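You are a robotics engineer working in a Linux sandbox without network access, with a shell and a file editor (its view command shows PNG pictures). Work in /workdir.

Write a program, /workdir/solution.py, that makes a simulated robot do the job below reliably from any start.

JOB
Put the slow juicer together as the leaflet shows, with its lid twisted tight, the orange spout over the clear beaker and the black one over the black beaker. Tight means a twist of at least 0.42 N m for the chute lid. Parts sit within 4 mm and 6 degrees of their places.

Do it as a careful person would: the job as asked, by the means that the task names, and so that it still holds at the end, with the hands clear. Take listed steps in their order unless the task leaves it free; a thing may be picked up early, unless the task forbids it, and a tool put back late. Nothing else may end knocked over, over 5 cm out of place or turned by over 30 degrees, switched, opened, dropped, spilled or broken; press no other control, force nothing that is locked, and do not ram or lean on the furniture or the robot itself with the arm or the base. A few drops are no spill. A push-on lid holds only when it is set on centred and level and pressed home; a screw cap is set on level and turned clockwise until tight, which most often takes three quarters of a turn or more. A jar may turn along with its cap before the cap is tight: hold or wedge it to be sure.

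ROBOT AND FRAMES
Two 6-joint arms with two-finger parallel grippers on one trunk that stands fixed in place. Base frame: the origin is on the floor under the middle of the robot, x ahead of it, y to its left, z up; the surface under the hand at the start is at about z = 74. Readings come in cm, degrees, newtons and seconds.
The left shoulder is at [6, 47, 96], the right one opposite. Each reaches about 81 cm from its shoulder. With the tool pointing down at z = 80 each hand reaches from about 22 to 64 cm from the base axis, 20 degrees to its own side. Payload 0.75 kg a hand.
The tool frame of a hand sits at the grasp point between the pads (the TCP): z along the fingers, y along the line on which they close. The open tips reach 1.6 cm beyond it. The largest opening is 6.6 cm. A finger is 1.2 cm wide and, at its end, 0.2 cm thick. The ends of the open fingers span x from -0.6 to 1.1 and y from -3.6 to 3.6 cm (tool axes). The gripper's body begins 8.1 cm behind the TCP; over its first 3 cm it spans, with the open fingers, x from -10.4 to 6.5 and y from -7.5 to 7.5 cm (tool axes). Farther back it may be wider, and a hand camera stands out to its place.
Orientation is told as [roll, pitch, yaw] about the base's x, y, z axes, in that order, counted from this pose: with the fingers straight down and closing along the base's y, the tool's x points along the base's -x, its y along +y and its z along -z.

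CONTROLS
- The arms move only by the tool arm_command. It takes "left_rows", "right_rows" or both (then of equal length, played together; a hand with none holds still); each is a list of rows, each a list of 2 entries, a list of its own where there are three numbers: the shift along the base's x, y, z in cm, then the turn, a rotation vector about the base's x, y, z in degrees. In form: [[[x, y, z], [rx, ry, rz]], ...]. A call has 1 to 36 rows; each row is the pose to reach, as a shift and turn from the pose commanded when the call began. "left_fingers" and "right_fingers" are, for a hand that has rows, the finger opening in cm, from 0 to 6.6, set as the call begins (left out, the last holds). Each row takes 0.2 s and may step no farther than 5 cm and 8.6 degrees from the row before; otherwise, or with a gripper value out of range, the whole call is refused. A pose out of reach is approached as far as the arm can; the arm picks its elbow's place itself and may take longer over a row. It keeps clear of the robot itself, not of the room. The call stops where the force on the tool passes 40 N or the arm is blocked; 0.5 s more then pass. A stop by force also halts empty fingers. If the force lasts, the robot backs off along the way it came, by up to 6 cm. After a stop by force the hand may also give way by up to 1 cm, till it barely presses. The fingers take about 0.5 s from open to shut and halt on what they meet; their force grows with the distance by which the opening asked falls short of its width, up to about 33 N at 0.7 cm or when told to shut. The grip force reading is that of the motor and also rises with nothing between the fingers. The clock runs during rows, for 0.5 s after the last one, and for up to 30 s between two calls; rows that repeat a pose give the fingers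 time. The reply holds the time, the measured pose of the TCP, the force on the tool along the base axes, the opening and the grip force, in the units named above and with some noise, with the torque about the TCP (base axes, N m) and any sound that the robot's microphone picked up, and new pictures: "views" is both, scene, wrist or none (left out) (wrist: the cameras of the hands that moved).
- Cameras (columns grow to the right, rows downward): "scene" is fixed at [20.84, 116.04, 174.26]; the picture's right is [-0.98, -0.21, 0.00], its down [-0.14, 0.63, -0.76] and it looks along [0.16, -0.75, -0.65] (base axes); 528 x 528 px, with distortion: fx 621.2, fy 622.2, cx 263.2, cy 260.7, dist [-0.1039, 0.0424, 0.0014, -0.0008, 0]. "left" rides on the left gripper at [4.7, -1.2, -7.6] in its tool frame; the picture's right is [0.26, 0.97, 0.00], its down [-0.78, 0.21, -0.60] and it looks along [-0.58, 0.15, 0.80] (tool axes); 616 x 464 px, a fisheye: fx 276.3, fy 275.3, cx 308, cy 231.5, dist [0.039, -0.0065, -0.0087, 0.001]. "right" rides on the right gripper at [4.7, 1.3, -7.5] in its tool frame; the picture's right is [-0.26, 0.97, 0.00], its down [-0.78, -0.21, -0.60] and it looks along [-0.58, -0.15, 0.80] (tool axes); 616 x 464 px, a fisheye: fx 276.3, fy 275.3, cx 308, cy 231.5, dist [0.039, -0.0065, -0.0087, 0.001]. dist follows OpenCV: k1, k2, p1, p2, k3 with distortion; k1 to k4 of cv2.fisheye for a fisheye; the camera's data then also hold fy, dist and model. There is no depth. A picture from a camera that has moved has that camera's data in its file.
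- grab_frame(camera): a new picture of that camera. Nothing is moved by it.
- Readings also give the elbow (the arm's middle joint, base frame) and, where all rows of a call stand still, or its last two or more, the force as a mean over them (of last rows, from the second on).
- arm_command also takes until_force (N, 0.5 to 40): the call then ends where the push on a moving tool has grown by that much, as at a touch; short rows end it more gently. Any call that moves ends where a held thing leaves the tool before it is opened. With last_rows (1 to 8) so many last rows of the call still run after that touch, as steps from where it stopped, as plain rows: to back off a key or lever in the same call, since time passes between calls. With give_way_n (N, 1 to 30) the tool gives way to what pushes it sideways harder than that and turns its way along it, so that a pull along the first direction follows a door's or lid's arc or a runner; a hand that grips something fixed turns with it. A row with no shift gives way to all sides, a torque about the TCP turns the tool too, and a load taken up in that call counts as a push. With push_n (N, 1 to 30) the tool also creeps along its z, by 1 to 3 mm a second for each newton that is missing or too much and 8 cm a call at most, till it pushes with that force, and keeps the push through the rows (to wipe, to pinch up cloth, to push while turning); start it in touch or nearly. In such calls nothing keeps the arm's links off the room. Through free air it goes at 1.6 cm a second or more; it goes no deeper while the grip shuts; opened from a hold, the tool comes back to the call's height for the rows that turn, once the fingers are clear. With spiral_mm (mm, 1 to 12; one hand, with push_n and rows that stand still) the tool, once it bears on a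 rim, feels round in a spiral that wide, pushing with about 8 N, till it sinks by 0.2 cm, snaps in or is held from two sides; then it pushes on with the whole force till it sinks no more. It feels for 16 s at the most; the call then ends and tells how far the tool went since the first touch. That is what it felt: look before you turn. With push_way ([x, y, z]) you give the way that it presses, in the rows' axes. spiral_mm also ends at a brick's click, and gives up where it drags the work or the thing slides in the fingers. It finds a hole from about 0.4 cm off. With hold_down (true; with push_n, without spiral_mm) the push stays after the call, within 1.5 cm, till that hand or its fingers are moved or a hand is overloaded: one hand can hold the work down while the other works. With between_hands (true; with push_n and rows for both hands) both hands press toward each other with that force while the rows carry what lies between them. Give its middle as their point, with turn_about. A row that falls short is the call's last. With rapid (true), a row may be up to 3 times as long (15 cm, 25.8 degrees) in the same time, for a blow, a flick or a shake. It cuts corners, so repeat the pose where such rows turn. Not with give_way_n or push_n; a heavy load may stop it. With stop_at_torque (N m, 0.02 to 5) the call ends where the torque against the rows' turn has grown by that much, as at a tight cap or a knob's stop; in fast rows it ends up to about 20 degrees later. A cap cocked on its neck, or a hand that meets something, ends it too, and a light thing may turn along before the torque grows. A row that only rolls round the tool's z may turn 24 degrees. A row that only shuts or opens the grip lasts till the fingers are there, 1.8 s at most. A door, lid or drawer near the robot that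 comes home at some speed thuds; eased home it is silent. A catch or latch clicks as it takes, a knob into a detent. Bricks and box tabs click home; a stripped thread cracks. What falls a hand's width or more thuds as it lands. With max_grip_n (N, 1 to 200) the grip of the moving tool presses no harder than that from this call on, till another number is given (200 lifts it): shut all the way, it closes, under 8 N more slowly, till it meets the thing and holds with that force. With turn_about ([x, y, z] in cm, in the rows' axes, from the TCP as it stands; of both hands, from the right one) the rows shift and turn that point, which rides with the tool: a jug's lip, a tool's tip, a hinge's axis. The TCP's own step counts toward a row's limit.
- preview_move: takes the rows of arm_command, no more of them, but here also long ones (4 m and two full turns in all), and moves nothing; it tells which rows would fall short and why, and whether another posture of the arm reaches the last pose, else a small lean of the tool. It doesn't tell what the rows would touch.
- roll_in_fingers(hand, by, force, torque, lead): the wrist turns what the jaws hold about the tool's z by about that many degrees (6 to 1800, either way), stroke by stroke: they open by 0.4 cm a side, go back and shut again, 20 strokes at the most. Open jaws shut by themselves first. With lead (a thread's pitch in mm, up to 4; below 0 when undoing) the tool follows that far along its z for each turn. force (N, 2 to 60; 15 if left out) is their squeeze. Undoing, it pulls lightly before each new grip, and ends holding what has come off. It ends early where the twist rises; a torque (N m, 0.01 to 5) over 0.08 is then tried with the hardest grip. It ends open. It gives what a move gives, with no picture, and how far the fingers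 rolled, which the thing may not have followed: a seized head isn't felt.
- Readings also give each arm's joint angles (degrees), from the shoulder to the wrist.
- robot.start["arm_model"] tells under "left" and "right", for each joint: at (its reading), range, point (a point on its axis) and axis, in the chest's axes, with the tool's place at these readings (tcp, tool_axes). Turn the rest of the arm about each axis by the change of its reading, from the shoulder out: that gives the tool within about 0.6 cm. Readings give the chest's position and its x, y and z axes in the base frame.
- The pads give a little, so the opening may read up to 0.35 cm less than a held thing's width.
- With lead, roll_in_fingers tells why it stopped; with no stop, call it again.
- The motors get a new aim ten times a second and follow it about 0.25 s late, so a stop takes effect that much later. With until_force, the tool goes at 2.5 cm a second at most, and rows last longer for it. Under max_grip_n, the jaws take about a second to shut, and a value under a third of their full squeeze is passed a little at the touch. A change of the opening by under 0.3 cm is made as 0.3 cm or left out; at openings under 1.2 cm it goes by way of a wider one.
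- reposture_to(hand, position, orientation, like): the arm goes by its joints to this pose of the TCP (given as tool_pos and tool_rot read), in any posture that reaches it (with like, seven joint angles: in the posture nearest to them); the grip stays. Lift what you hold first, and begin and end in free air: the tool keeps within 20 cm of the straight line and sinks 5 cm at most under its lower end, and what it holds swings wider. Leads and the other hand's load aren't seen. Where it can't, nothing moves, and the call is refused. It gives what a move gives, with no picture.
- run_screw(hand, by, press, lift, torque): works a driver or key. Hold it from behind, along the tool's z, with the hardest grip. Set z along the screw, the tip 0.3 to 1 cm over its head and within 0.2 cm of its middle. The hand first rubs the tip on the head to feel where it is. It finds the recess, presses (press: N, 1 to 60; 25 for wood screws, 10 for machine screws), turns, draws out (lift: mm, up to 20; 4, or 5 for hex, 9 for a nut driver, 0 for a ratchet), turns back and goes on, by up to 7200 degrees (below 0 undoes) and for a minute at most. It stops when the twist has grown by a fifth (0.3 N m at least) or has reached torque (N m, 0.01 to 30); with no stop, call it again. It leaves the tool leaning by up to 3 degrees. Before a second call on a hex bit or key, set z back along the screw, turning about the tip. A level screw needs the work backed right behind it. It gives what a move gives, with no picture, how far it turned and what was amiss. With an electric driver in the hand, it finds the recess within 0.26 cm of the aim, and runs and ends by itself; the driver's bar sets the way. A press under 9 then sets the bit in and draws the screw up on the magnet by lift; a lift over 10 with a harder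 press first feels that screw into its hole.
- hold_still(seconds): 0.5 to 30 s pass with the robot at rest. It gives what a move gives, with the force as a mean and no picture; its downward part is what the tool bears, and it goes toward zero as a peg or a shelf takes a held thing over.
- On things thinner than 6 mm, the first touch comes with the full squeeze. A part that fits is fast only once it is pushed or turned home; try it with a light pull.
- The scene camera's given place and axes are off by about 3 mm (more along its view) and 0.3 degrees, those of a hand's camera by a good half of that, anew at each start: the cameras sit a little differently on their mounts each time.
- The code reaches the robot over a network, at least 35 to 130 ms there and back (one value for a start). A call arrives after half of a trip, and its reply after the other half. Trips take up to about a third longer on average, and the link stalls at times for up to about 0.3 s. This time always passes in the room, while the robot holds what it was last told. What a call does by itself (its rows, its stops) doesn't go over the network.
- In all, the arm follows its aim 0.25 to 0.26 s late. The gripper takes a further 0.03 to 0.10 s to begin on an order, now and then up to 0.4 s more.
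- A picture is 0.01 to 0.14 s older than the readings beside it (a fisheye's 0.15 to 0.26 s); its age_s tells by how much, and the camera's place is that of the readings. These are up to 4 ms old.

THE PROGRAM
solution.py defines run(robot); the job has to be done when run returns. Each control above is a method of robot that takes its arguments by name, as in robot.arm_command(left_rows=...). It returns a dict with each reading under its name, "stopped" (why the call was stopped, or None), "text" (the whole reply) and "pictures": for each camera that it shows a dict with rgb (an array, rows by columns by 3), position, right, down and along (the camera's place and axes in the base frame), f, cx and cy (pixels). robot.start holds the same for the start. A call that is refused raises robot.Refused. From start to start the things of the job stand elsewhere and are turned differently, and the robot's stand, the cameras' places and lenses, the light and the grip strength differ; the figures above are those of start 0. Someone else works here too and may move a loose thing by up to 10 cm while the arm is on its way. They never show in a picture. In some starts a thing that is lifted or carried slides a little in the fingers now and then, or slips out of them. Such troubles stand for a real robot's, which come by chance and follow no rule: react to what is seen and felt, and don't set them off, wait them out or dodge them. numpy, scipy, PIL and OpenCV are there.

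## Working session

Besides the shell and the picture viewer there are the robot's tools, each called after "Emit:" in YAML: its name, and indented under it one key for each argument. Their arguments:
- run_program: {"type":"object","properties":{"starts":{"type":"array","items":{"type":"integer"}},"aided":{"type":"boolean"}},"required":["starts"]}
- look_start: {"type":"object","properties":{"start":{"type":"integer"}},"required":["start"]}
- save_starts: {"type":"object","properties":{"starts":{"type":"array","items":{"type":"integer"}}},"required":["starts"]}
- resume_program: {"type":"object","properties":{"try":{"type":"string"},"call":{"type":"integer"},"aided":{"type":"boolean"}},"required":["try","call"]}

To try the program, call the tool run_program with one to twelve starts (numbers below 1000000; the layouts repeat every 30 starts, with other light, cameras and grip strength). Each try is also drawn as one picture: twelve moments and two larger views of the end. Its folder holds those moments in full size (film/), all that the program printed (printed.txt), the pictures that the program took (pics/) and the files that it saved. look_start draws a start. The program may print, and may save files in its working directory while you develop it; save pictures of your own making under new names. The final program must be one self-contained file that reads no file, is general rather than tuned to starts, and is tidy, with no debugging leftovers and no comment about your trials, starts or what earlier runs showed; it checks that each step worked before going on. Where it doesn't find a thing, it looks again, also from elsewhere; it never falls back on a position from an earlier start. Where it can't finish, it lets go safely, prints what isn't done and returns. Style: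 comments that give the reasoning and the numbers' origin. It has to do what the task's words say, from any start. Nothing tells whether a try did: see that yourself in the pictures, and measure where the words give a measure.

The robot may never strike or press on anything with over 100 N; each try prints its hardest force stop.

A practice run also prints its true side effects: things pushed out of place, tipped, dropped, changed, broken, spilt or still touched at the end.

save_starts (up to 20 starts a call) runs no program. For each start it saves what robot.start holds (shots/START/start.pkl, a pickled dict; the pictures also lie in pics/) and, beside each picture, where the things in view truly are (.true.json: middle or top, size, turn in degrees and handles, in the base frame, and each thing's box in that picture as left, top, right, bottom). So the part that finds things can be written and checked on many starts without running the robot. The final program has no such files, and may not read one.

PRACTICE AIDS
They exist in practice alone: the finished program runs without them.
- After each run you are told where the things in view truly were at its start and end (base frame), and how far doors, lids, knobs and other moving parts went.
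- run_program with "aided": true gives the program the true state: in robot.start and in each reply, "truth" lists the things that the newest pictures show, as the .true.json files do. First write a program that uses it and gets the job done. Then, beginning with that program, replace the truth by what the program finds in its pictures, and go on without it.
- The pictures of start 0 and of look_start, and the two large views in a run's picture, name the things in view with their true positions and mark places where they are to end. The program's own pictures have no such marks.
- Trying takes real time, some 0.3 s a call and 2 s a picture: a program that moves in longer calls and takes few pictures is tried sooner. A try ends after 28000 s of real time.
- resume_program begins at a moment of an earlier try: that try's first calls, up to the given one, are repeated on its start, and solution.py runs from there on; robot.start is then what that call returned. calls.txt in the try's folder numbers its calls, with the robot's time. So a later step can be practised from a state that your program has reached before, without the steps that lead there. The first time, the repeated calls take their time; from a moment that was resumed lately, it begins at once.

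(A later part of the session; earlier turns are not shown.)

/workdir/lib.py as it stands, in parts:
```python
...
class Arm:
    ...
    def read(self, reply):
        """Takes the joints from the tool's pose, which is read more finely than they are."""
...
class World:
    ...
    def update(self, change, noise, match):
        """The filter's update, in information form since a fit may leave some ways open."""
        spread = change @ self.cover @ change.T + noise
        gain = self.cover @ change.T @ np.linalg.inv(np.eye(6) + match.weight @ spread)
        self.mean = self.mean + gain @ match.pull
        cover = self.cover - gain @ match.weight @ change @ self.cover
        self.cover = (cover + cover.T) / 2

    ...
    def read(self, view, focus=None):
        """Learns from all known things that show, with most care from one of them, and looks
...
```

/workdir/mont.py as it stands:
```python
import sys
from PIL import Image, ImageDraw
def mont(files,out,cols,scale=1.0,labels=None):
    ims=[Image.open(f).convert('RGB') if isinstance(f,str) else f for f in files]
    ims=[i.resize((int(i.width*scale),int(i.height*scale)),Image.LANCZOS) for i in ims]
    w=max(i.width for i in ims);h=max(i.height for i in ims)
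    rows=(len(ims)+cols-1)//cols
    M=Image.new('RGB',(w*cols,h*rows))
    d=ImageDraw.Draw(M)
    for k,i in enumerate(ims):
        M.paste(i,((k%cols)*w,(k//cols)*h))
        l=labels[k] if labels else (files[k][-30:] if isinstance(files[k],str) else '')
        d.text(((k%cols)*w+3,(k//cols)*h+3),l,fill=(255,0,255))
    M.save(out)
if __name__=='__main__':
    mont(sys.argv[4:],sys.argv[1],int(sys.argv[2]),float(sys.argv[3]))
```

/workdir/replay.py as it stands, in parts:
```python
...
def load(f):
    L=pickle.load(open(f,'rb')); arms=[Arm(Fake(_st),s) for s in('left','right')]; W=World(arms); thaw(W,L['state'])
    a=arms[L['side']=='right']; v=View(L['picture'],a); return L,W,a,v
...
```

```bash
cd /workdir && for s in 36 38 42 43 44 46; do echo "#### $s"; cat runs/024_start$s/log.txt | grep -E "^==|Trying|INJ|UPRI|FAILED|STOP|Stopped|Error|\| rel" | grep -vE "give up|dropped|truelean 0" | sed -E 's/(base|cham|pulp|cage|seal)[0-9]+\/[0-9]+ //g; s/rel \[[^]]*\] //' | cut -c1-130| head -24; done
```

```text
#### 36
== [25] auger: left tilt 30 az -13>-39 cost 0.9 
  [36] STOPPED stopped in row 8 (left hand): the held thing left the tool; the commanded pose is now the measured one
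INJECTED DROP auger
Trying again: the auger is nowhere to be seen
Trying again: the auger is nowhere to be seen
Trying again: the auger is nowhere to be seen
Trying again: the auger is nowhere to be seen
FAILED auger the auger is not in its place
== [264] pusher: right tilt 30 az 59>130 cost 1.2 [35.80 -7.00] lean 0
INJECTED DROP pusher
UPRIGHT pusher [63.5, -9.8, 77.9] 0
== [281] juice beaker: right tilt 38 az -39>70 cost 2.8 
INJECTED DROP juice beaker
UPRIGHT juice beaker [58.2, -22.0, 77.3] 0
#### 38
== [25] auger: left tilt 20 az -66>-39 cost 0.8 
INJECTED DROP auger
  [56] t111 look r:auge95/84 | lean 85.8 err [-0.18  0.02  0.29] truelean 90 yaw -93.1/-92.0
== no leg for auger [[ 1.00 -0.03  0.07]
Trying again: no hand can bring the auger to its place
  [61] t132 look r:auge85/79 | lean 86.6 err [-0.18 -0.04  0.26] truelean 90 yaw -93.9/-92.0
== no leg for auger [[ 1.00 -0.03  0.06]
Trying again: no hand can bring the auger to its place
  [66] t152 look r:auge91/85 | lean 90.2 err [-0.12 -0.01  0.11] truelean 90 yaw -91.8/-92.0
== no leg for auger [[ 1.00 -0.03 -0.00]
Trying again: no hand can bring the auger to its place
  [71] t174 look r:auge90/78 | lean 89.6 err [-0.12 -0.03  0.13] truelean 90 yaw -92.2/-92.0
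== no leg for auger [[ 1.00 -0.03  0.01]
Trying again: no hand can bring the auger to its place
FAILED auger the auger is not in its place
== [85] pusher: right tilt 56 az 150>39 cost 4.7 
INJECTED DROP pusher
  [110] t263 look r:push90/90 | lean 83.9 err [-0.09  0.02 -0.05] truelean 85
== [110] pusher: right tilt 50 az 108>140 cost 3.4 [30.40  0.20] lean 0
  [113] t279 look r:push89/83 | lean 84.1 err [-0.05  0.03 -0.07] truelean 85
  [116] t282 look r:push85/81 | lean 83.8 err [-0.05  0.01 -0.06] truelean 85
  [123] t292 look r:push71/66 | lean 84.3 err [-0.02  0.09  0.17] truelean 85 w4.16
  [127] t304 look r:push75/78 | lean 1.2 err [-0.03 -0.15  0.03] truelean 1 w4.16
  [130] t307 look r:push76/73 | lean 0.5 err [-0.03 -0.10 -0.00] truelean 1 w4.16
#### 42
== [25] auger: right tilt 20 az -84>39 cost 1.5 
INJECTED DROP auger
  [50] t96 look r:auge90/79 | lean 92.4 err [-0.05  0.10  0.07] truelean 90 yaw -87.5/91.0
== [50] auger: right tilt 69 az -174>89 cost 10.5 [31.60 17.51] lean 113
  [53] t116 look r:auge86/76 | lean 89.9 err [-0.03  0.24  0.08] truelean 90 yaw 91.6/91.0
  [56] t119 look r:auge91/83 | lean 88.5 err [-0.03  0.18  0.02] truelean 90 yaw 99.5/91.0
  [61] t126 look r:auge86/81 | lean 88.9 err [-0.07  0.10 -0.03] truelean 89 yaw 96.7/94.0 w5.28
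  [64] t135 look r:auge84/80 | lean 113.9 err [-0.32 -0.01 -0.00] truelean 114 yaw -70.0/-69.0 w5.28
  [67] t138 look r:auge86/82 | lean 113.1 err [-0.30  0.05  0.04] truelean 113 yaw -70.8/-70.0 w5.28
  [76] t147 look r:auge78/70 | lean 118.4 err [ 0.17 -0.01 -0.01] truelean 115 yaw -154.1/-106.0
== [76] auger: left tilt 110 az 169>150 cost 6.5 [29.12 11.52] lean 113
  [80] t172 look l:auge86/77 | lean 118.0 err [ 0.17 -0.13 -0.03] truelean 115 yaw -153.9/-106.0
  [83] t175 look l:auge87/82 | lean 115.9 err [ 0.17 -0.10 -0.01] truelean 115 yaw -109.8/-106.0
  [89] t184 look l:auge85/84 | lean 114.9 err [ 0.13 -0.17  0.02] truelean 115 yaw -108.2/-107.0 w5.26
  [93] t195 look l:auge85/82 | lean 113.2 err [0.27 0.06 0.10] truelean 113 yaw -20.6/-20.0 w5.26
  [96] t198 look l:auge88/84 | lean 112.7 err [0.22 0.05 0.02] truelean 113 yaw -21.7/-21.0 w5.26
  [110] t211 look l:auge89/78 | lean 114.1 err [0.20 0.08 0.07] truelean 115 yaw -20.8/-18.0
== [110] auger: left tilt 64 az -125>-120 cost 12.1 [31.60 14.00] lean 0
  [113] t222 look l:auge90/76 | lean 114.7 err [0.10 0.10 0.04] truelean 115 yaw -20.3/-18.0
  [116] t225 look l:auge91/87 | lean 114.9 err [0.07 0.08 0.02] truelean 115 yaw -19.9/-18.0
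  [121] t232 look l:auge90/87 | lean 114.2 err [ 0.08  0.00 -0.04] truelean 115 yaw -20.4/-18.0 w5.26
  [124] t241 look l:auge83/79 | lean 1.9 err [0.16 0.17 0.09] truelean 1 yaw 126.1/109.0 w5.26
  [127] t245 look l:auge88/84 | lean 0.4 err [0.08 0.14 0.08] truelean 1 yaw 125.1/109.0 w5.26
UPRIGHT auger [31.7, 14.1, 77.8] 0
#### 43
== [25] auger: left tilt 30 az -64>-40 cost 0.6 
INJECTED DROP auger
Trying again: the auger is nowhere to be seen
Trying again: the auger is nowhere to be seen
Trying again: the auger is nowhere to be seen
Trying again: the auger is nowhere to be seen
FAILED auger the auger is not in its place
== [263] pusher: left tilt 38 az 0>-40 cost 1.2 
INJECTED DROP pusher
UPRIGHT pusher [38.1, -0.2, 77.9] 0
== [292] juice beaker: right tilt 20 az -29>80 cost 1.2 
INJECTED DROP juice beaker
UPRIGHT juice beaker [45.7, -19.2, 77.3] 0
#### 44
== [25] auger: right tilt 30 az 22>50 cost 0.7 
INJECTED DROP auger
UPRIGHT auger [60.7, -19.7, 77.8] 0
== [44] pusher: right tilt 38 az -100>50 cost 1.6 
  [54] STOPPED stopped in row 8 (right hand): the held thing left the tool; the commanded pose is now the measured one
INJECTED DROP pusher
  [61] t112 look r:push90/77 | lean 82.5 err [0.50 0.03 0.03] truelean 85
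== [61] pusher: right tilt 58 az -163>100 cost 7.6 [27.40 -7.00] lean 0
  [64] t120 look r:push85/77 | lean 81.3 err [0.58 0.18 0.05] truelean 85
  [67] t123 look r:push87/81 | lean 82.5 err [ 0.53  0.11 -0.04] truelean 85
  [73] t133 look r:push82/80 | lean 82.6 err [ 0.48  0.19 -0.08] truelean 85 w4.18
  [76] t140 look r:push76/84 | lean 0.4 err [ 0.02 -0.22 -0.07] truelean 2 w4.14
  [79] t143 look r:push79/79 | lean 0.4 err [ 0.08 -0.15 -0.11] truelean 2 w4.14
UPRIGHT pusher [27.3, -7.1, 77.9] 0
== [89] juice beaker: right tilt 20 az -90>80 cost 1.6 
INJECTED DROP juice beaker
UPRIGHT juice beaker [37.0, -49.3, 77.3] 0
#### 46
== [25] auger: left tilt 30 az 14>-39 cost 1.1 
INJECTED DROP auger
Trying again: the auger is nowhere to be seen
Trying again: the auger is nowhere to be seen
Trying again: the auger is nowhere to be seen
Trying again: the auger is nowhere to be seen
FAILED auger the auger is not in its place
== [263] pusher: right tilt 20 az 110>70 cost 1.3 [35.80  0.20] lean 0
INJECTED DROP pusher
  [280] t714 look r:push95/76 | lean 84.1 err [-0.03 -0.12 -0.04] truelean 85
== [280] pusher: right tilt 64 az -79>110 cost 14.6 [41.20  3.20] lean 0
  [283] t728 look r:push81/73 | lean 90.0 err [-0.01 -0.03  0.03] truelean 85
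Trying again: the right hand can't reach there
== [285] pusher: right tilt 69 az -79>100 cost 21.2 [41.20  3.20] lean 0
  [288] t736 look r:push80/75 | lean 89.9 err [-0.06 -0.02  0.02] truelean 85
  [291] t740 look r:push76/73 | lean 89.7 err [-0.06  0.00  0.01] truelean 85
  [298] t751 look r:push78/78 | lean 83.3 err [ 0.00 -0.07 -0.07] truelean 84 w4.10
  [301] t758 look r:push79/79 | lean 0.1 err [-0.05  0.05  0.07] truelean 2 w4.10
  [304] t762 look r:push82/78 | lean 0.3 err [ 0.02  0.08 -0.04] truelean 2 w4.10
UPRIGHT pusher [41.5, 3.2, 77.9] 0
== [316] juice beaker: right tilt 30 az 148>70 cost 2.6 
INJECTED DROP juice beaker
Trying again: the juice beaker is nowhere to be seen
Trying again: the juice beaker is nowhere to be seen
```

```bash
cd /workdir && cat > fin.py <<'E'
import glob,re,sys,pickle,numpy as np
S={}
for d in sum((sorted(glob.glob('runs/%s_*'%r)) for r in sys.argv[1:]),[]):
    T={}
    for f in sorted(glob.glob(d+'/look*.pkl')): T.update(pickle.load(open(f,'rb'))['truth'])
    b=T.get('slow juicer base'); 
    if not b or 'Stopped' in open(d+'/log.txt').read(): continue
    for n,t in T.items():
        if 'post' in n or 'leaflet' in n or 'base' in n: continue
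        c=np.array(t['centre'])-b['centre']
        if 'beaker' in n: c[1]=abs(c[1])-9.15
        S.setdefault(n,[]).append((np.hypot(*c[:2]),t['centre'][2],t['tilt'],t['yaw']-b['yaw'],d[5:]))
for n,v in S.items():
    a=np.array([x[:4] for x in v]); print('%-16s n%d xy mean %.2f max %.2f (%s) z %.1f..%.1f tilt max %d'%(n,len(a),a[:,0].mean(),a[:,0].max(),v[a[:,0].argmax()][4],a[:,1].min(),a[:,1].max(),a[:,2].max()),'xy>.3: %d'%(a[:,0]>.3).sum())
    if n=='auger': print(sorted(((a[:,3]+30)%60-30).astype(int).tolist()))
    if 'chamber' in n: print(sorted(a[:,3].astype(int).tolist()))
E
python fin.py 016 017 023
```

```text
juice beaker     n35 xy mean 0.08 max 0.18 (017_start66) z 78.5..78.5 tilt max 0 xy>.3: 0
pulp beaker      n35 xy mean 0.10 max 0.11 (016_start47) z 78.5..78.5 tilt max 0 xy>.3: 0
shaft seal       n35 xy mean 0.07 max 0.14 (016_start48) z 84.0..84.0 tilt max 0 xy>.3: 0
juicing chamber  n35 xy mean 0.13 max 0.32 (016_start50) z 87.2..87.6 tilt max 4 xy>.3: 1
[-3, -3, -3, -2, -2, -2, -2, -2, -2, -2, -2, -2, -2, -2, -2, -2, -2, -2, -2, -2, -2, -2, -2, -1, -1, -1, -1, -1, -1, -1, -1, -1, -1, 0, 4]
wiper cage       n35 xy mean 0.75 max 20.52 (016_start48) z 77.2..87.5 tilt max 4 xy>.3: 2
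strainer cone    n35 xy mean 1.10 max 33.90 (016_start48) z 77.4..87.7 tilt max 4 xy>.3: 2
auger            n35 xy mean 1.16 max 24.84 (016_start48) z 77.8..88.3 tilt max 0 xy>.3: 2
[-27, -12, -11, -11, -9, -8, -8, -7, -6, -5, -4, -3, -2, -1, -1, -1, 0, 0, 0, 0, 1, 1, 1, 1, 1, 1, 2, 2, 2, 3, 3, 5, 5, 6, 12]
feed funnel      n35 xy mean 1.61 max 26.41 (016_start50) z 75.7..97.3 tilt max 0 xy>.3: 2
food pusher      n35 xy mean 1.36 max 24.57 (016_start50) z 77.9..96.4 tilt max 0 xy>.3: 5
chute lid        n35 xy mean 2.60 max 45.24 (016_start48) z 77.3..93.5 tilt max 0 xy>.3: 2
```

```bash
cd /workdir && for d in runs/017_* runs/023_*; do echo -n "${d:5} "; awk '/== .* auger/{p=1} /== .* lid/{p=0} p' $d/log.txt | grep -E "auge[0-9]+.*yaw|wind" | tail -5 | sed -E 's/.*yaw ([-0-9.]+)\/([-0-9.]+).*/\1 \2/; s/.*wind (.*) > (.*)/W\1/' | awk '{ if (NF==2) {e=($1-$2+540)%360-180; printf "%5.0f(%3.0f) ", e, ($2+90+390+360)%60-30} else printf "%s ", $1 } END {print ""}'; done
```

```text
017_start48 
017_start50    -1(  6)    -1(  1)    -3(  5) W0.2     0(  3) 
017_start54    14( 12)   -20(-15)    21( 20) W2.6    20( -9) 
017_start58    19(  6)     3(-18)     4( -4) W0.0     5( -3) 
017_start59    -1(  1)    -1(  1)    -1(  1) W0.1    -2(  3) 
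017_start61    -1(  5)    -1(  0)    -1(  1) W0.1     0(  0) 
017_start62    21(  9)    19(-20)    19(-19) W2.6    20( -3) 
017_start63    -2(-12)    -1(  1)    -1(  1) W0.1     0(  0) 
017_start64    -6( 11)   -11(  7)   -12( 12) W0.3    -8( 12) 
017_start65     5( 12)     4( -5)     5( -4) W0.2     8( -8) 
017_start66    -1( 28)    -1(  1)    -1(  1) W0.0    -1(  2) 
017_start67    15(-11)    15(-16)    16(-15) W0.0    13(-14) 
023_start48    -2( 29)    -1(  3)    -2(  2) W0.1     0(  2) 
023_start60     1(-17)     1(  0)     0(  0) W0.0    -1(  1) 
023_start68    27( 25)    24(-27)    22(-23) W2.6    15(  1) 
023_start69    25( 26)   -17(-26)   -17( 17) W2.6     1( -5) 
023_start70    -1( 25)    -1(  2)    -0(  1) W0.1     1(  0) 
023_start71    -2( -1)    -1(  1)    -2(  1) W0.2    -1(  2) 
023_start72    -1( 10)    -0( -1)    -1(  1) W0.0    -1(  0) 
023_start73    14(  2)    -4(-14)    -3(  4) W0.1    -2(  5) 
023_start74    17(-16)    16(-16)    17(-16) W2.0    18(-10) 
023_start75    28( -5)    23(-28)    21(-23) W2.7    19( -4) 
023_start76    -2(  2)    -2(  3)    -1(  2) W0.1    -0(  0) 
023_start77    10(-24)    11(-11)    -0(-10) W0.0    -0(  1) 
```

```bash
cd /workdir && export OMP_NUM_THREADS=1 OPENBLAS_NUM_THREADS=1 && cat aug.py | head -40; for s in 68 74 75; do awk '/== .* auger/{p=1} /== .* lid/{p=0} p' runs/023_start$s/log.txt | grep -E "auge[0-9]+.*yaw" | sed -E 's/(base|cham|pulp|cage|seal|juic|stra)[0-9]+\/[0-9]+ //g; s/rel \[[^]]*\] //' ; done; sed -n '/^def draw/,/^def /p' dev.py
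```

```text
from refit import *
ZS=[0,2.6,3.4,4.2,5.0,5.7]
def make(z0,z1,off,rho,rk,zk,H,b0,b1,b2,b3,b4,b5,o1,o2):
    prof=list(zip([b0,b1,b2,b3,b4,b5],ZS))+[(rk,zk)]
    rise=[np.degrees(np.arctan2(a[0]-b[0],b[1]-a[1])) for a,b in zip(prof,prof[1:])]
    zs=np.r_[z0,ZS[1:5],z1] if z1>ZS[4] else np.r_[z0,ZS[1:4],z1]
    rs=np.interp(zs,ZS,[b0,b1,b2,b3,b4,b5])+off+np.interp(zs,[0,2.6,5.2],[o1,0,o2])
    fl=helix(3,zs,rs)
    ends=[np.c_[circle(rho,0,12)[:,[0,2,1]]+p,circle(1,0,12,90,450)[:,[0,2,1]],np.zeros((12,6))] for p in fl[[0,-1],:3]]
    return Shape([[(0,0)]+prof+[(rk,H),(0,H)]],[ring(b0,0,faces=(-90,0)),ring(rk,zk),ring(rk,H),*ends]+[ring(*prof[i+1],faces=(rise[i],rise[i+1])) for i in range(5)],
      [(rk,zk,rk,H)]+[(*a,*b) for a,b in zip(prof,prof[1:])],SHAPES['auger'].mark,bead=(fl,rho))
P=dict(z0=.36,z1=5.2,off=.1,rho=.3,rk=.75,zk=6.15,H=7.7,b0=2.3,b1=2.36,b2=2.3,b3=2.1,b4=1.75,b5=1.35,o1=0,o2=0)
if __name__=='__main__':
    V=gather('auger',['012'],22)
    for v in V:  # better first guesses
        m=Match(v['v'],make(**P),v['g'],np.diag([.6,.6,.6,1.5,1.5,1])**2,v['oth']); v['g']=m.pose
    p=refit(make,P,V,fixed=('H',),reaches=(6,5,4,4,3,3,2,2,2),spread=(.25,.25,.25,1.5,1.5,1)); sheet(V,8,330)
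    print([(round(100*v['m'].share),round(100*v['m'].sharp)) for v in V]); print(p)
  [242] t342 look l:auge86/83 | lean 0.0 err [-0.04  0.01 -0.00] truelean 0 yaw -80.1/-125.0
  [245] t346 look l:auge86/83 | lean 0.0 err [ 0.00  0.03 -0.01] truelean 0 yaw -87.7/-125.0
  [250] t352 look l:auge84/85 | lean 0.5 err [ 0.01  0.03 -0.18] truelean 0 yaw -98.3/-125.0 w1.48
  [253] t359 look l:auge85/80 | lean 0.5 err [ 0.03 -0.01 -0.14] truelean 1 yaw -93.4/-117.0 w1.48
  [256] t362 look l:auge85/79 | lean 0.8 err [ 0.04  0.04 -0.09] truelean 1 yaw -91.4/-113.0 w1.48
  [276] t382 look l:auge71/73 | lean 0.2 err [ 0.07  0.03 -0.04] truelean 0 yaw -73.8/-89.0
  [261] t330 look r:auge85/82 | lean 0.3 err [ 0.46  0.26 -0.03] truelean 0 yaw -20.2/-46.0
  [264] t333 look r:auge85/80 | lean 0.4 err [ 0.31  0.38 -0.04] truelean 0 yaw -28.0/-46.0
  [269] t339 look r:auge89/84 | lean 0.1 err [ 0.33  0.33 -0.01] truelean 0 yaw -29.4/-46.0 w1.46
  [272] t345 look r:auge78/78 | lean 0.7 err [ 0.03 -0.06 -0.05] truelean 1 yaw -29.6/-46.0 w1.46
  [275] t348 look r:auge82/82 | lean 0.9 err [ 0.09 -0.04 -0.06] truelean 0 yaw -29.1/-46.0 w1.46
  [295] t366 look r:auge78/75 | lean 0.4 err [ 0.10 -0.01 -0.02] truelean 0 yaw -21.6/-40.0
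  [238] t314 look l:auge93/88 | lean 0.1 err [-0.18  0.08  0.03] truelean 0 yaw -103.0/-155.0
  [241] t318 look l:auge89/87 | lean 0.1 err [-0.19  0.06  0.03] truelean 0 yaw -102.5/-155.0
  [248] t325 look l:auge88/83 | lean 0.8 err [-0.05  0.27  0.11] truelean 1 yaw -127.0/-155.0 w1.47
  [251] t332 look l:auge91/89 | lean 1.2 err [-0.06  0.03 -0.05] truelean 1 yaw -35.0/-58.0 w1.47
  [254] t336 look l:auge91/86 | lean 0.8 err [-0.02  0.08  0.07] truelean 1 yaw -32.4/-53.0 w1.47
  [278] t358 look l:auge86/79 | lean 0.5 err [ 0.04  0.03 -0.05] truelean 0 yaw -14.7/-34.0
def draw(view,items,S=2,crop=True,pad=14,gamma=.75):
    im=cv2.resize(view.rgb,None,fx=S,fy=S,interpolation=cv2.INTER_CUBIC).clip(0,255); im=(255*(im/255.)**gamma).astype(np.uint8); U=[]
    for m in items:
        px,n,_=m.sample()
        if len(px)==0: continue
        off=view.offsets(px,n,2); U.append(px)
        for u,o in zip(px,off): cv2.circle(im,(int((u[0]+.5)*S*16-8),int((u[1]+.5)*S*16-8)),14,(0,255,255) if abs(o)<1.5 else (255,0,255),-1,cv2.LINE_AA,4)
    if crop and U:
        U=np.vstack(U); lo=np.maximum(U.min(0)-pad,0).astype(int)*S; hi=(U.max(0)+pad).astype(int)*S; im=im[lo[1]:hi[1],lo[0]:hi[0]]
    return Image.fromarray(im[::-1,::-1])
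def fit_size(im,n):
```

```bash
cd /workdir && ls && wc -l src/*.py && ls runs | tail -30
```

```text
aimerr.py
aug.py
build.sh
bund.py
bund2.py
bundle.py
cam.py
data.py
dev.py
dims.py
dl.py
ed.py
ev.py
fin.py
fing.py
fit0.py
fr2.py
fr3.py
fric.py
hist.py
hyp.py
kin.py
leaf.py
lib.py
ly.py
mont.py
mv.py
old
one.py
pics
pl.py
pl2.py
raw.py
refit.py
replay.py
rf.py
rf2.py
rp.py
runs
scale.py
scale2.py
seat.py
seq.py
shots
slip.py
sm.sh
solution.py
src
start0
surv.py
t1.py
t10.py
t11.py
t12.py
t13.py
t14.py
t2.py
t3.py
t4.py
t5.py
t6.py
t7.py
t8.py
t9.py
truth.py
v
why.py
zoom.py
   105 src/a_geom.py
   189 src/b_arm.py
   287 src/c_shapes.py
   219 src/d_view.py
   102 src/dbg.py
    39 src/e1.py
    43 src/e2.py
    16 src/e3.py
     4 src/e4.py
     6 src/e5.py
    24 src/e6.py
   378 src/e_world.py
    68 src/explib.py
   342 src/f_plan.py
   100 src/g_hand.py
   348 src/h_job.py
  2270 total
021_start31
021_start33
021_start35
021_start37
021_start39
021_start41
022_start34
022_start36
022_start38
022_start42
022_start43
022_start44
023_start48
023_start60
023_start68
023_start69
023_start70
023_start71
023_start72
023_start73
023_start74
023_start75
023_start76
023_start77
024_start36
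024_start38
024_start42
024_start43
024_start44
024_start46
```

```bash
cd /workdir && cat src/h_job.py
```

```text
# ---------------------------------------------------------------- the job

# Lookouts 34 cm over the table, as (x, y towards the hand's own side, azimuth inwards, tilt).
# The camera's clear part of the picture covers some 50 by 20 cm from there.
LOOKOUTS = [(35, 14, 35, 3), (50, 24, 15, 12), (50, 42, 0, 8), (36, 38, 0, 0)]
MORE_LOOKOUTS = [(30, 24, 70, 0), (46, 12, 50, 20), (60, 30, 20, 28), (44, 56, -20, 8)]
# Where a part that catches on a rim is tried next, in cm from where it seems to belong.
TRIES = [(0, 0), (0, 0), (0.22, 0.11), (-0.22, -0.11), (-0.11, 0.22), (0.11, -0.22)]
TIGHT = 0.42  # N m
SEATED = [0.18, 0.18, 0.1, 0.8, 0.8, 4]  # how truly a part lies once it is let go on its seat


class Job:
    def __init__(self, robot):
        arms = [Arm(robot, "left"), Arm(robot, "right")]
        self.world = World(arms)
        self.planner = Planner(self.world)
        self.hands = {arm: Hand(arm, self.world) for arm in arms}
        self.things = self.world.things
        self.base = self.things["base"]
        self.active = self.hands[arms[0]]
        self.left = list(GRIPS)
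        for arm in arms:
            self.world.read(View(robot.start["pictures"][arm.side], arm))

    def hand(self, arm):
        """An arm's hand, with the other one out of its way."""
        if self.active.arm is not arm:
            self.active.park()
            self.active = self.hands[arm]
        return self.active

    def look_out(self, arm, x, y, azimuth, tilt, sought=None):
        hand, out = self.hand(arm), -arm.sign
        hand.travel(pose([x, out * y + 5, TABLE + 34], tool_axes(-out * azimuth, tilt)),
                    fingers=OPEN)
        hand.look(sought)
        return hand.view

    def find(self, thing):
        """Looks from one place after another till a thing shows, the last hand first."""
        arms = sorted(self.hands, key=lambda arm: arm is not self.active.arm)
        for lookouts, arm in itertools.product((LOOKOUTS, MORE_LOOKOUTS), arms):
            for lookout in lookouts:
                if thing.local is None:
                    self.look_out(arm, *lookout, thing)
        if thing.local is None and not (thing is not self.base and self.on_seat(thing)):
            raise Trouble("the %s is nowhere to be seen" % thing.name)

    def on_seat(self, thing):
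        """Whether a part that is not on the table has slid into its place."""
        seat = self.planner.seat(thing)
        hand = self.hand(min(self.hands, key=lambda arm: abs(arm.shoulder[1] - seat[1, 3])))
        for aside in (-25, 25):
            axes = tool_axes(heading(seat[:3, 3] - hand.arm.shoulder) + aside, 25)
            hand.travel(backed(pose(seat[:3, 3] + UP * thing.shape.height, axes), BACK + 5))
            self.world.put(thing, seat, SEATED, self.base)
            if hand.look(thing) and thing.trust > SURE:
                return True
            self.world.forget(thing)
        return False

    def grasp(self, thing, leg):
        """Closes the fingers on a thing, after a look from above and one from close by."""
        hand, grip, world = self.hand(leg.arm), thing.grip, self.world
        above = backed(leg.taking, BACK)
        hand.travel(shifted(above, UP * max(0, TABLE + 12 - above[2, 3])), fingers=OPEN)
        near = np.clip((grip.depth + 0.6) / max(abs(leg.hold[2, 2]), 0.1), 2.5, BACK)
        for distance in (near, 0):
            if thing.holder is None:
                world.shake(thing, [0.25, 0.25, 0, 0, 0, 1.5])
            if not hand.look(thing):
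                world.forget(thing)
                raise Trouble("the %s is not where it was" % thing.name)
            tool = matched(world.frame(thing), leg.hold, leg.taking, 360 if thing.shape.keys else 1)
            moved = step_of(inverse(leg.taking) @ tool)
            if np.linalg.norm(moved[:3]) > 2 or np.linalg.norm(moved[3:]) > 12:
                raise Trouble("the %s has moved" % thing.name)
            hand.straight(backed(tool, distance), pace=2.0 if distance else 1.0,
                          fingers=max(grip.gap, 4.0) if distance else grip.gap)
        hand.settle(tool, 0.15)
        self.close(hand, thing)

    def close(self, hand, thing):
        grip = thing.grip
        hand.fingers(0, max_grip_n=grip.force)
        if grip.force < 8 or hand.arm.width > grip.width + 0.2:
            hand.arm.wait(1.5)  # a gentle grip shuts slowly, and any may begin late
        if not max(0.12, grip.width - 0.5) < hand.arm.width < grip.width + 0.4:
            raise Trouble("the fingers have not closed well on the %s" % thing.name)

    def take(self, thing, leg):
        self.grasp(thing, leg)
        hand, lift = self.active, 3.0
        if thing.holder is self.base:
            lift = max(GRIPS[thing.name].entry + 1.5 - self.offset(thing)[2, 3], 1.5)
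        self.world.put(thing, self.world.frame(thing), [0.25, 0.25, 0.2, 3, 3, 4], leg.arm)
        hand.straight(shifted(hand.tool, lift * UP))

    def offset(self, thing):
        """A thing's pose in the frame of its seat."""
        return inverse(self.planner.seat(thing)) @ self.world.frame(thing)

    def seated(self, thing):
        """The other parts are centred by what they sit on; a beaker only by the hand, and it
        is allowed the 4 mm of the job less the 1 mm that the pictures may be off."""
        off, middle = self.offset(thing), thing.shape.middle
        shift, drop = apply(off, middle) - middle, GRIPS[thing.name].drop
        if drop:  # it has fallen into the chamber or not; the lid will show if it stands proud
            return shift[2] < drop - 0.3 and np.hypot(*shift[:2]) < 0.9
        return (np.hypot(*shift[:2]) < (0.28 if "beaker" in thing.name else 0.55)
                and abs(shift[2]) < 0.4 and lean(off) < min(5.5, 17 / thing.shape.radius)
                and not (thing.shape.keys and abs(heading(off[:, 0])) > 6))

    def aim(self, leg, height, aside=(0, 0), spin=0):
        """The tool's pose with the held thing so high over where it is to go."""
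        thing = self.active.held
        goal = shifted(self.planner.seat(thing) if leg.spot is None else leg.spot, (*aside, height))
        hold = inverse(self.active.in_hand())
        tool = matched(goal, hold, leg.setting, thing.grip.turn)
        return tool @ inverse(hold) @ pose(axes=about_z(spin)) @ hold

    def height(self, leg):
        """How high the held thing's underside is over where it is to go."""
        hand = self.active
        return -hand.miss(self.aim(leg, 0), hand.in_hand()[:3, 3])[2]

    def lower(self, leg, lowest, aside):
        """Lowers the held thing in short steps, each aimed afresh, till it is that low or
        bears on something. The arm then stays behind, with about 4 N to the cm; friction
        alone also holds it back at times, but shows as less than 4 N."""
        hand, height = self.active, self.height(leg)
        foot = hand.in_hand()[:3, 3]
        while height > lowest:
            height = max(height - 0.55, lowest)
            tool = self.aim(leg, height, aside)
            hand.step(tool, foot, touching=True)
            if -hand.miss(tool, foot)[2] > (0.7 if hand.arm.force[2] > 4 else 1.3):
                break

    def wind_in(self, leg, aside):
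        """The auger's socket is six-sided and takes the shaft within 10 degrees. Resting on
        the shaft, the auger is turned to and fro, ever wider, till it has sunk."""
        hand = self.active
        for spin in np.r_[4:16:4, 16:-16:-4, -16:32:4, 32:-33:-4]:
            height = self.height(leg)
            if not 0.5 < height < 3.5:
                break
            hand.play([hand.posture(self.aim(leg, height, aside, spin))], press=4)

    def insert(self, leg, entry, drop):
        """Brings the held thing down; where it catches, looks again and tries a little aside."""
        hand, thing = self.active, self.active.held
        height, lowest = entry + 0.5, drop - 0.25 if drop else -0.9
        down = drop + thing.grip.slack
        for aside in TRIES:
            tool = self.aim(leg, height, aside)
            hand.straight(tool)
            hand.settle(tool, 0.1, hand.in_hand()[:3, 3])
            self.lower(leg, lowest, aside)
            if thing.shape.bead and leg.spot is None:
                self.wind_in(leg, aside)
            self.world.jolt()
            if self.height(leg) > down:
                hand.look()
            if self.height(leg) < down:
                return
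            height = self.height(leg) + 0.9
        raise Trouble("the %s does not go down" % thing.name)

    def set_down(self, thing, leg):
        hand, grip, world = self.active, thing.grip, self.world
        entry, drop = (grip.entry, grip.drop) if leg.spot is None else (0.3, 0)
        if not hand.look():
            raise Trouble("the %s does not show in the hand" % thing.name)
        over = self.aim(leg, entry + 3)
        hand.travel(hand.vantage(over, self.things[grip.on]) if leg.spot is None else over)
        hand.look()
        hand.travel(self.aim(leg, entry + 1.5))
        hand.look()
        self.insert(leg, entry, drop)
        place = self.aim(leg, 0) @ hand.in_hand()
        place = place @ pose(axes=about_z(heading((inverse(place) @ world.frame(thing))[:, 0])))
        hand.fingers(grip.gap, max_grip_n=200)
        if leg.spot is None:
            world.put(thing, place, SEATED, self.base)
        else:
            world.put(thing, place, rest(place) + [0.3, 0.3, 0, 0, 0, 4])
        self.withdraw(thing)

    def withdraw(self, thing):
        """Draws the fingers back, and looks at the thing that they have let go."""
        hand = self.active
        hand.straight(backed(hand.tool, 3), pace=0.8)
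        hand.straight(backed(hand.tool, BACK - 3), fingers=OPEN)
        for _ in range(3):
            if hand.look(thing):
                return
            if thing.local is not None:
                hand.travel(hand.vantage(shifted(hand.tool, 4 * UP), thing))
        self.world.forget(thing)
        raise Trouble("the %s does not show where it was put" % thing.name)

    def recover(self):
        """Frees the hand after a mishap; it keeps what it still holds."""
        hand = self.active
        hand.arm.wait(1.0)  # emptied fingers take that to shut
        if hand.held and hand.arm.width < 0.12:
            self.world.forget(hand.held)
        if not hand.held:
            hand.fingers(min(hand.arm.width + 1.7, OPEN), max_grip_n=200)
        for _ in range(6):
            if hand.space().clearance(hand.arm.q) > 1.0:
                break
            way = UP if hand.held else -hand.tool[:3, 2]
            with contextlib.suppress(Trouble):
                hand.straight(shifted(hand.tool, 2 * way))

    def fit(self, thing):
        """Brings a part to its seat, in as many carries as that takes."""
        for _ in range(10):
            try:
                if thing.local is None:
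                    self.find(thing)
                if thing.holder is self.base and self.seated(thing):
                    return self.settle(thing)
                leg = self.planner.next_leg(thing)
                if leg is None:
                    if thing.holder is None:  # something else may have been taken for it
                        self.world.forget(thing)
                    raise Trouble("no hand can bring the %s to its place" % thing.name)
                if thing.holder is not leg.arm:
                    self.take(thing, leg)
                self.set_down(thing, leg)
            except Trouble as trouble:
                print("Trying again:", trouble)
                self.recover()
        raise Trouble("the %s is not in its place" % thing.name)

    def settle(self, thing, sunk=0):
        """A seated part stands level at a known height, which helps the later pictures."""
        off = self.offset(thing)
        place = pose([*apply(off, thing.shape.middle)[:2], -sunk], about_z(heading(off[:, 0])))
        self.world.put(thing, self.planner.seat(thing) @ place, [0.12, 0.12, 0.06, 0.4, 0.4, 2],
                       self.base)

    def fasten(self):
        """Gets the lid tight; after a mishap it is first put right again, if need be."""
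        lid = self.things["lid"]
        for _ in range(3):
            try:
                return self.tighten()
            except Trouble as trouble:
                print("Trying again:", trouble)
                self.recover()
                self.fit(lid)
        raise Trouble("the lid does not get tight")

    def tighten(self):
        """Screws the lid down in strokes. The chamber's spout comes up against the base's rim,
        which keeps it from turning along, and a press keeps it from riding up there.

        The wrist's friction adds some 0.14 N m to the reading, give or take 0.15. The twist
        grows by 0.02 N m a degree, so the lid is turned on for 14 degrees after it first reads
        tight, unless it reads 0.3 more, as it does at the thread's end."""
        lid = self.things["lid"]
        leg, arc = self.planner.stroke(lid)
        self.grasp(lid, leg)
        hand, peak, beyond, total = self.active, 0, 0, 0

        def turned(angle, up=0):
            axis = pose(self.world.frame(lid)[:3, 3])
            spun = shifted(axis, up * UP) @ pose(axes=about_z(angle)) @ inverse(axis)
            return hand.posture(spun @ start)

        def done():
            return beyond >= 14 or peak > TIGHT + 0.3 or total > 240

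        while True:
            start, angle = hand.tool, 0
            while angle < arc and not done():
                step = 6 if peak < 0.12 else 3 if peak < TIGHT else 2
                angle, total = angle + step, total + step
                hand.play([turned(-angle)], press=min(8 + 30 * peak, 24))
                twist = hand.arm.torque[2] - 0.14
                beyond += step * (peak > TIGHT and twist > TIGHT - 0.1)
                peak = max(peak, twist)
            if done():
                break
            hand.fingers(OPEN)
            hand.play([turned(a, 0.5) for a in np.r_[-angle:0:5.0, 0]])
            hand.look(lid)
            tool = matched(self.world.frame(lid), leg.hold, leg.taking, 1)
            hand.straight(tool)
            hand.settle(tool, 0.2)
            self.close(hand, lid)
        start = hand.tool
        hand.play([hand.arm.q, turned(1.5)])  # the strain goes out before the fingers open
        hand.fingers(OPEN)
        self.world.jolt()
        self.withdraw(lid)
        if peak < TIGHT:
            raise Trouble("the lid turns freely")
        self.settle(lid, 0.3)

    def assemble(self):
        views = [self.look_out(arm, *lookout) for arm in self.hands for lookout in LOOKOUTS]
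        self.find(self.base)
        self.world.place_leaflet(views)
        for name in GRIPS:
            self.fit(self.things[name])
            if name == "lid":
                self.fasten()
            self.left.remove(name)

    def leave(self):
        """Sets down what the hand may still hold, and takes the hand away."""
        hand = self.active
        for attempt in range(4):
            try:
                if hand.held and attempt < 2:
                    self.set_down(hand.held, self.planner.way_out(hand.held))
                elif hand.held:
                    self.let_go()
                return hand.park()
            except Trouble as trouble:
                print("Trying again:", trouble)
                self.recover()

    def let_go(self):
        """Lowers the held thing right where it is till it bears on something, and opens."""
        hand, thing = self.active, self.active.held
        fall = self.world.frame(thing)[2, 3] - TABLE + 1
        hand.arm.follow(hand.line(shifted(hand.tool, -fall * UP), 0.8), until_force=10)
        self.world.forget(thing)
        self.recover()


def run(robot):
    job = Job(robot)
    try:
        job.assemble()
    except Trouble as trouble:
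        print("Stopped: %s. Not done: %s." % (trouble, ", ".join(job.left)))
        job.recover()
    job.leave()
```

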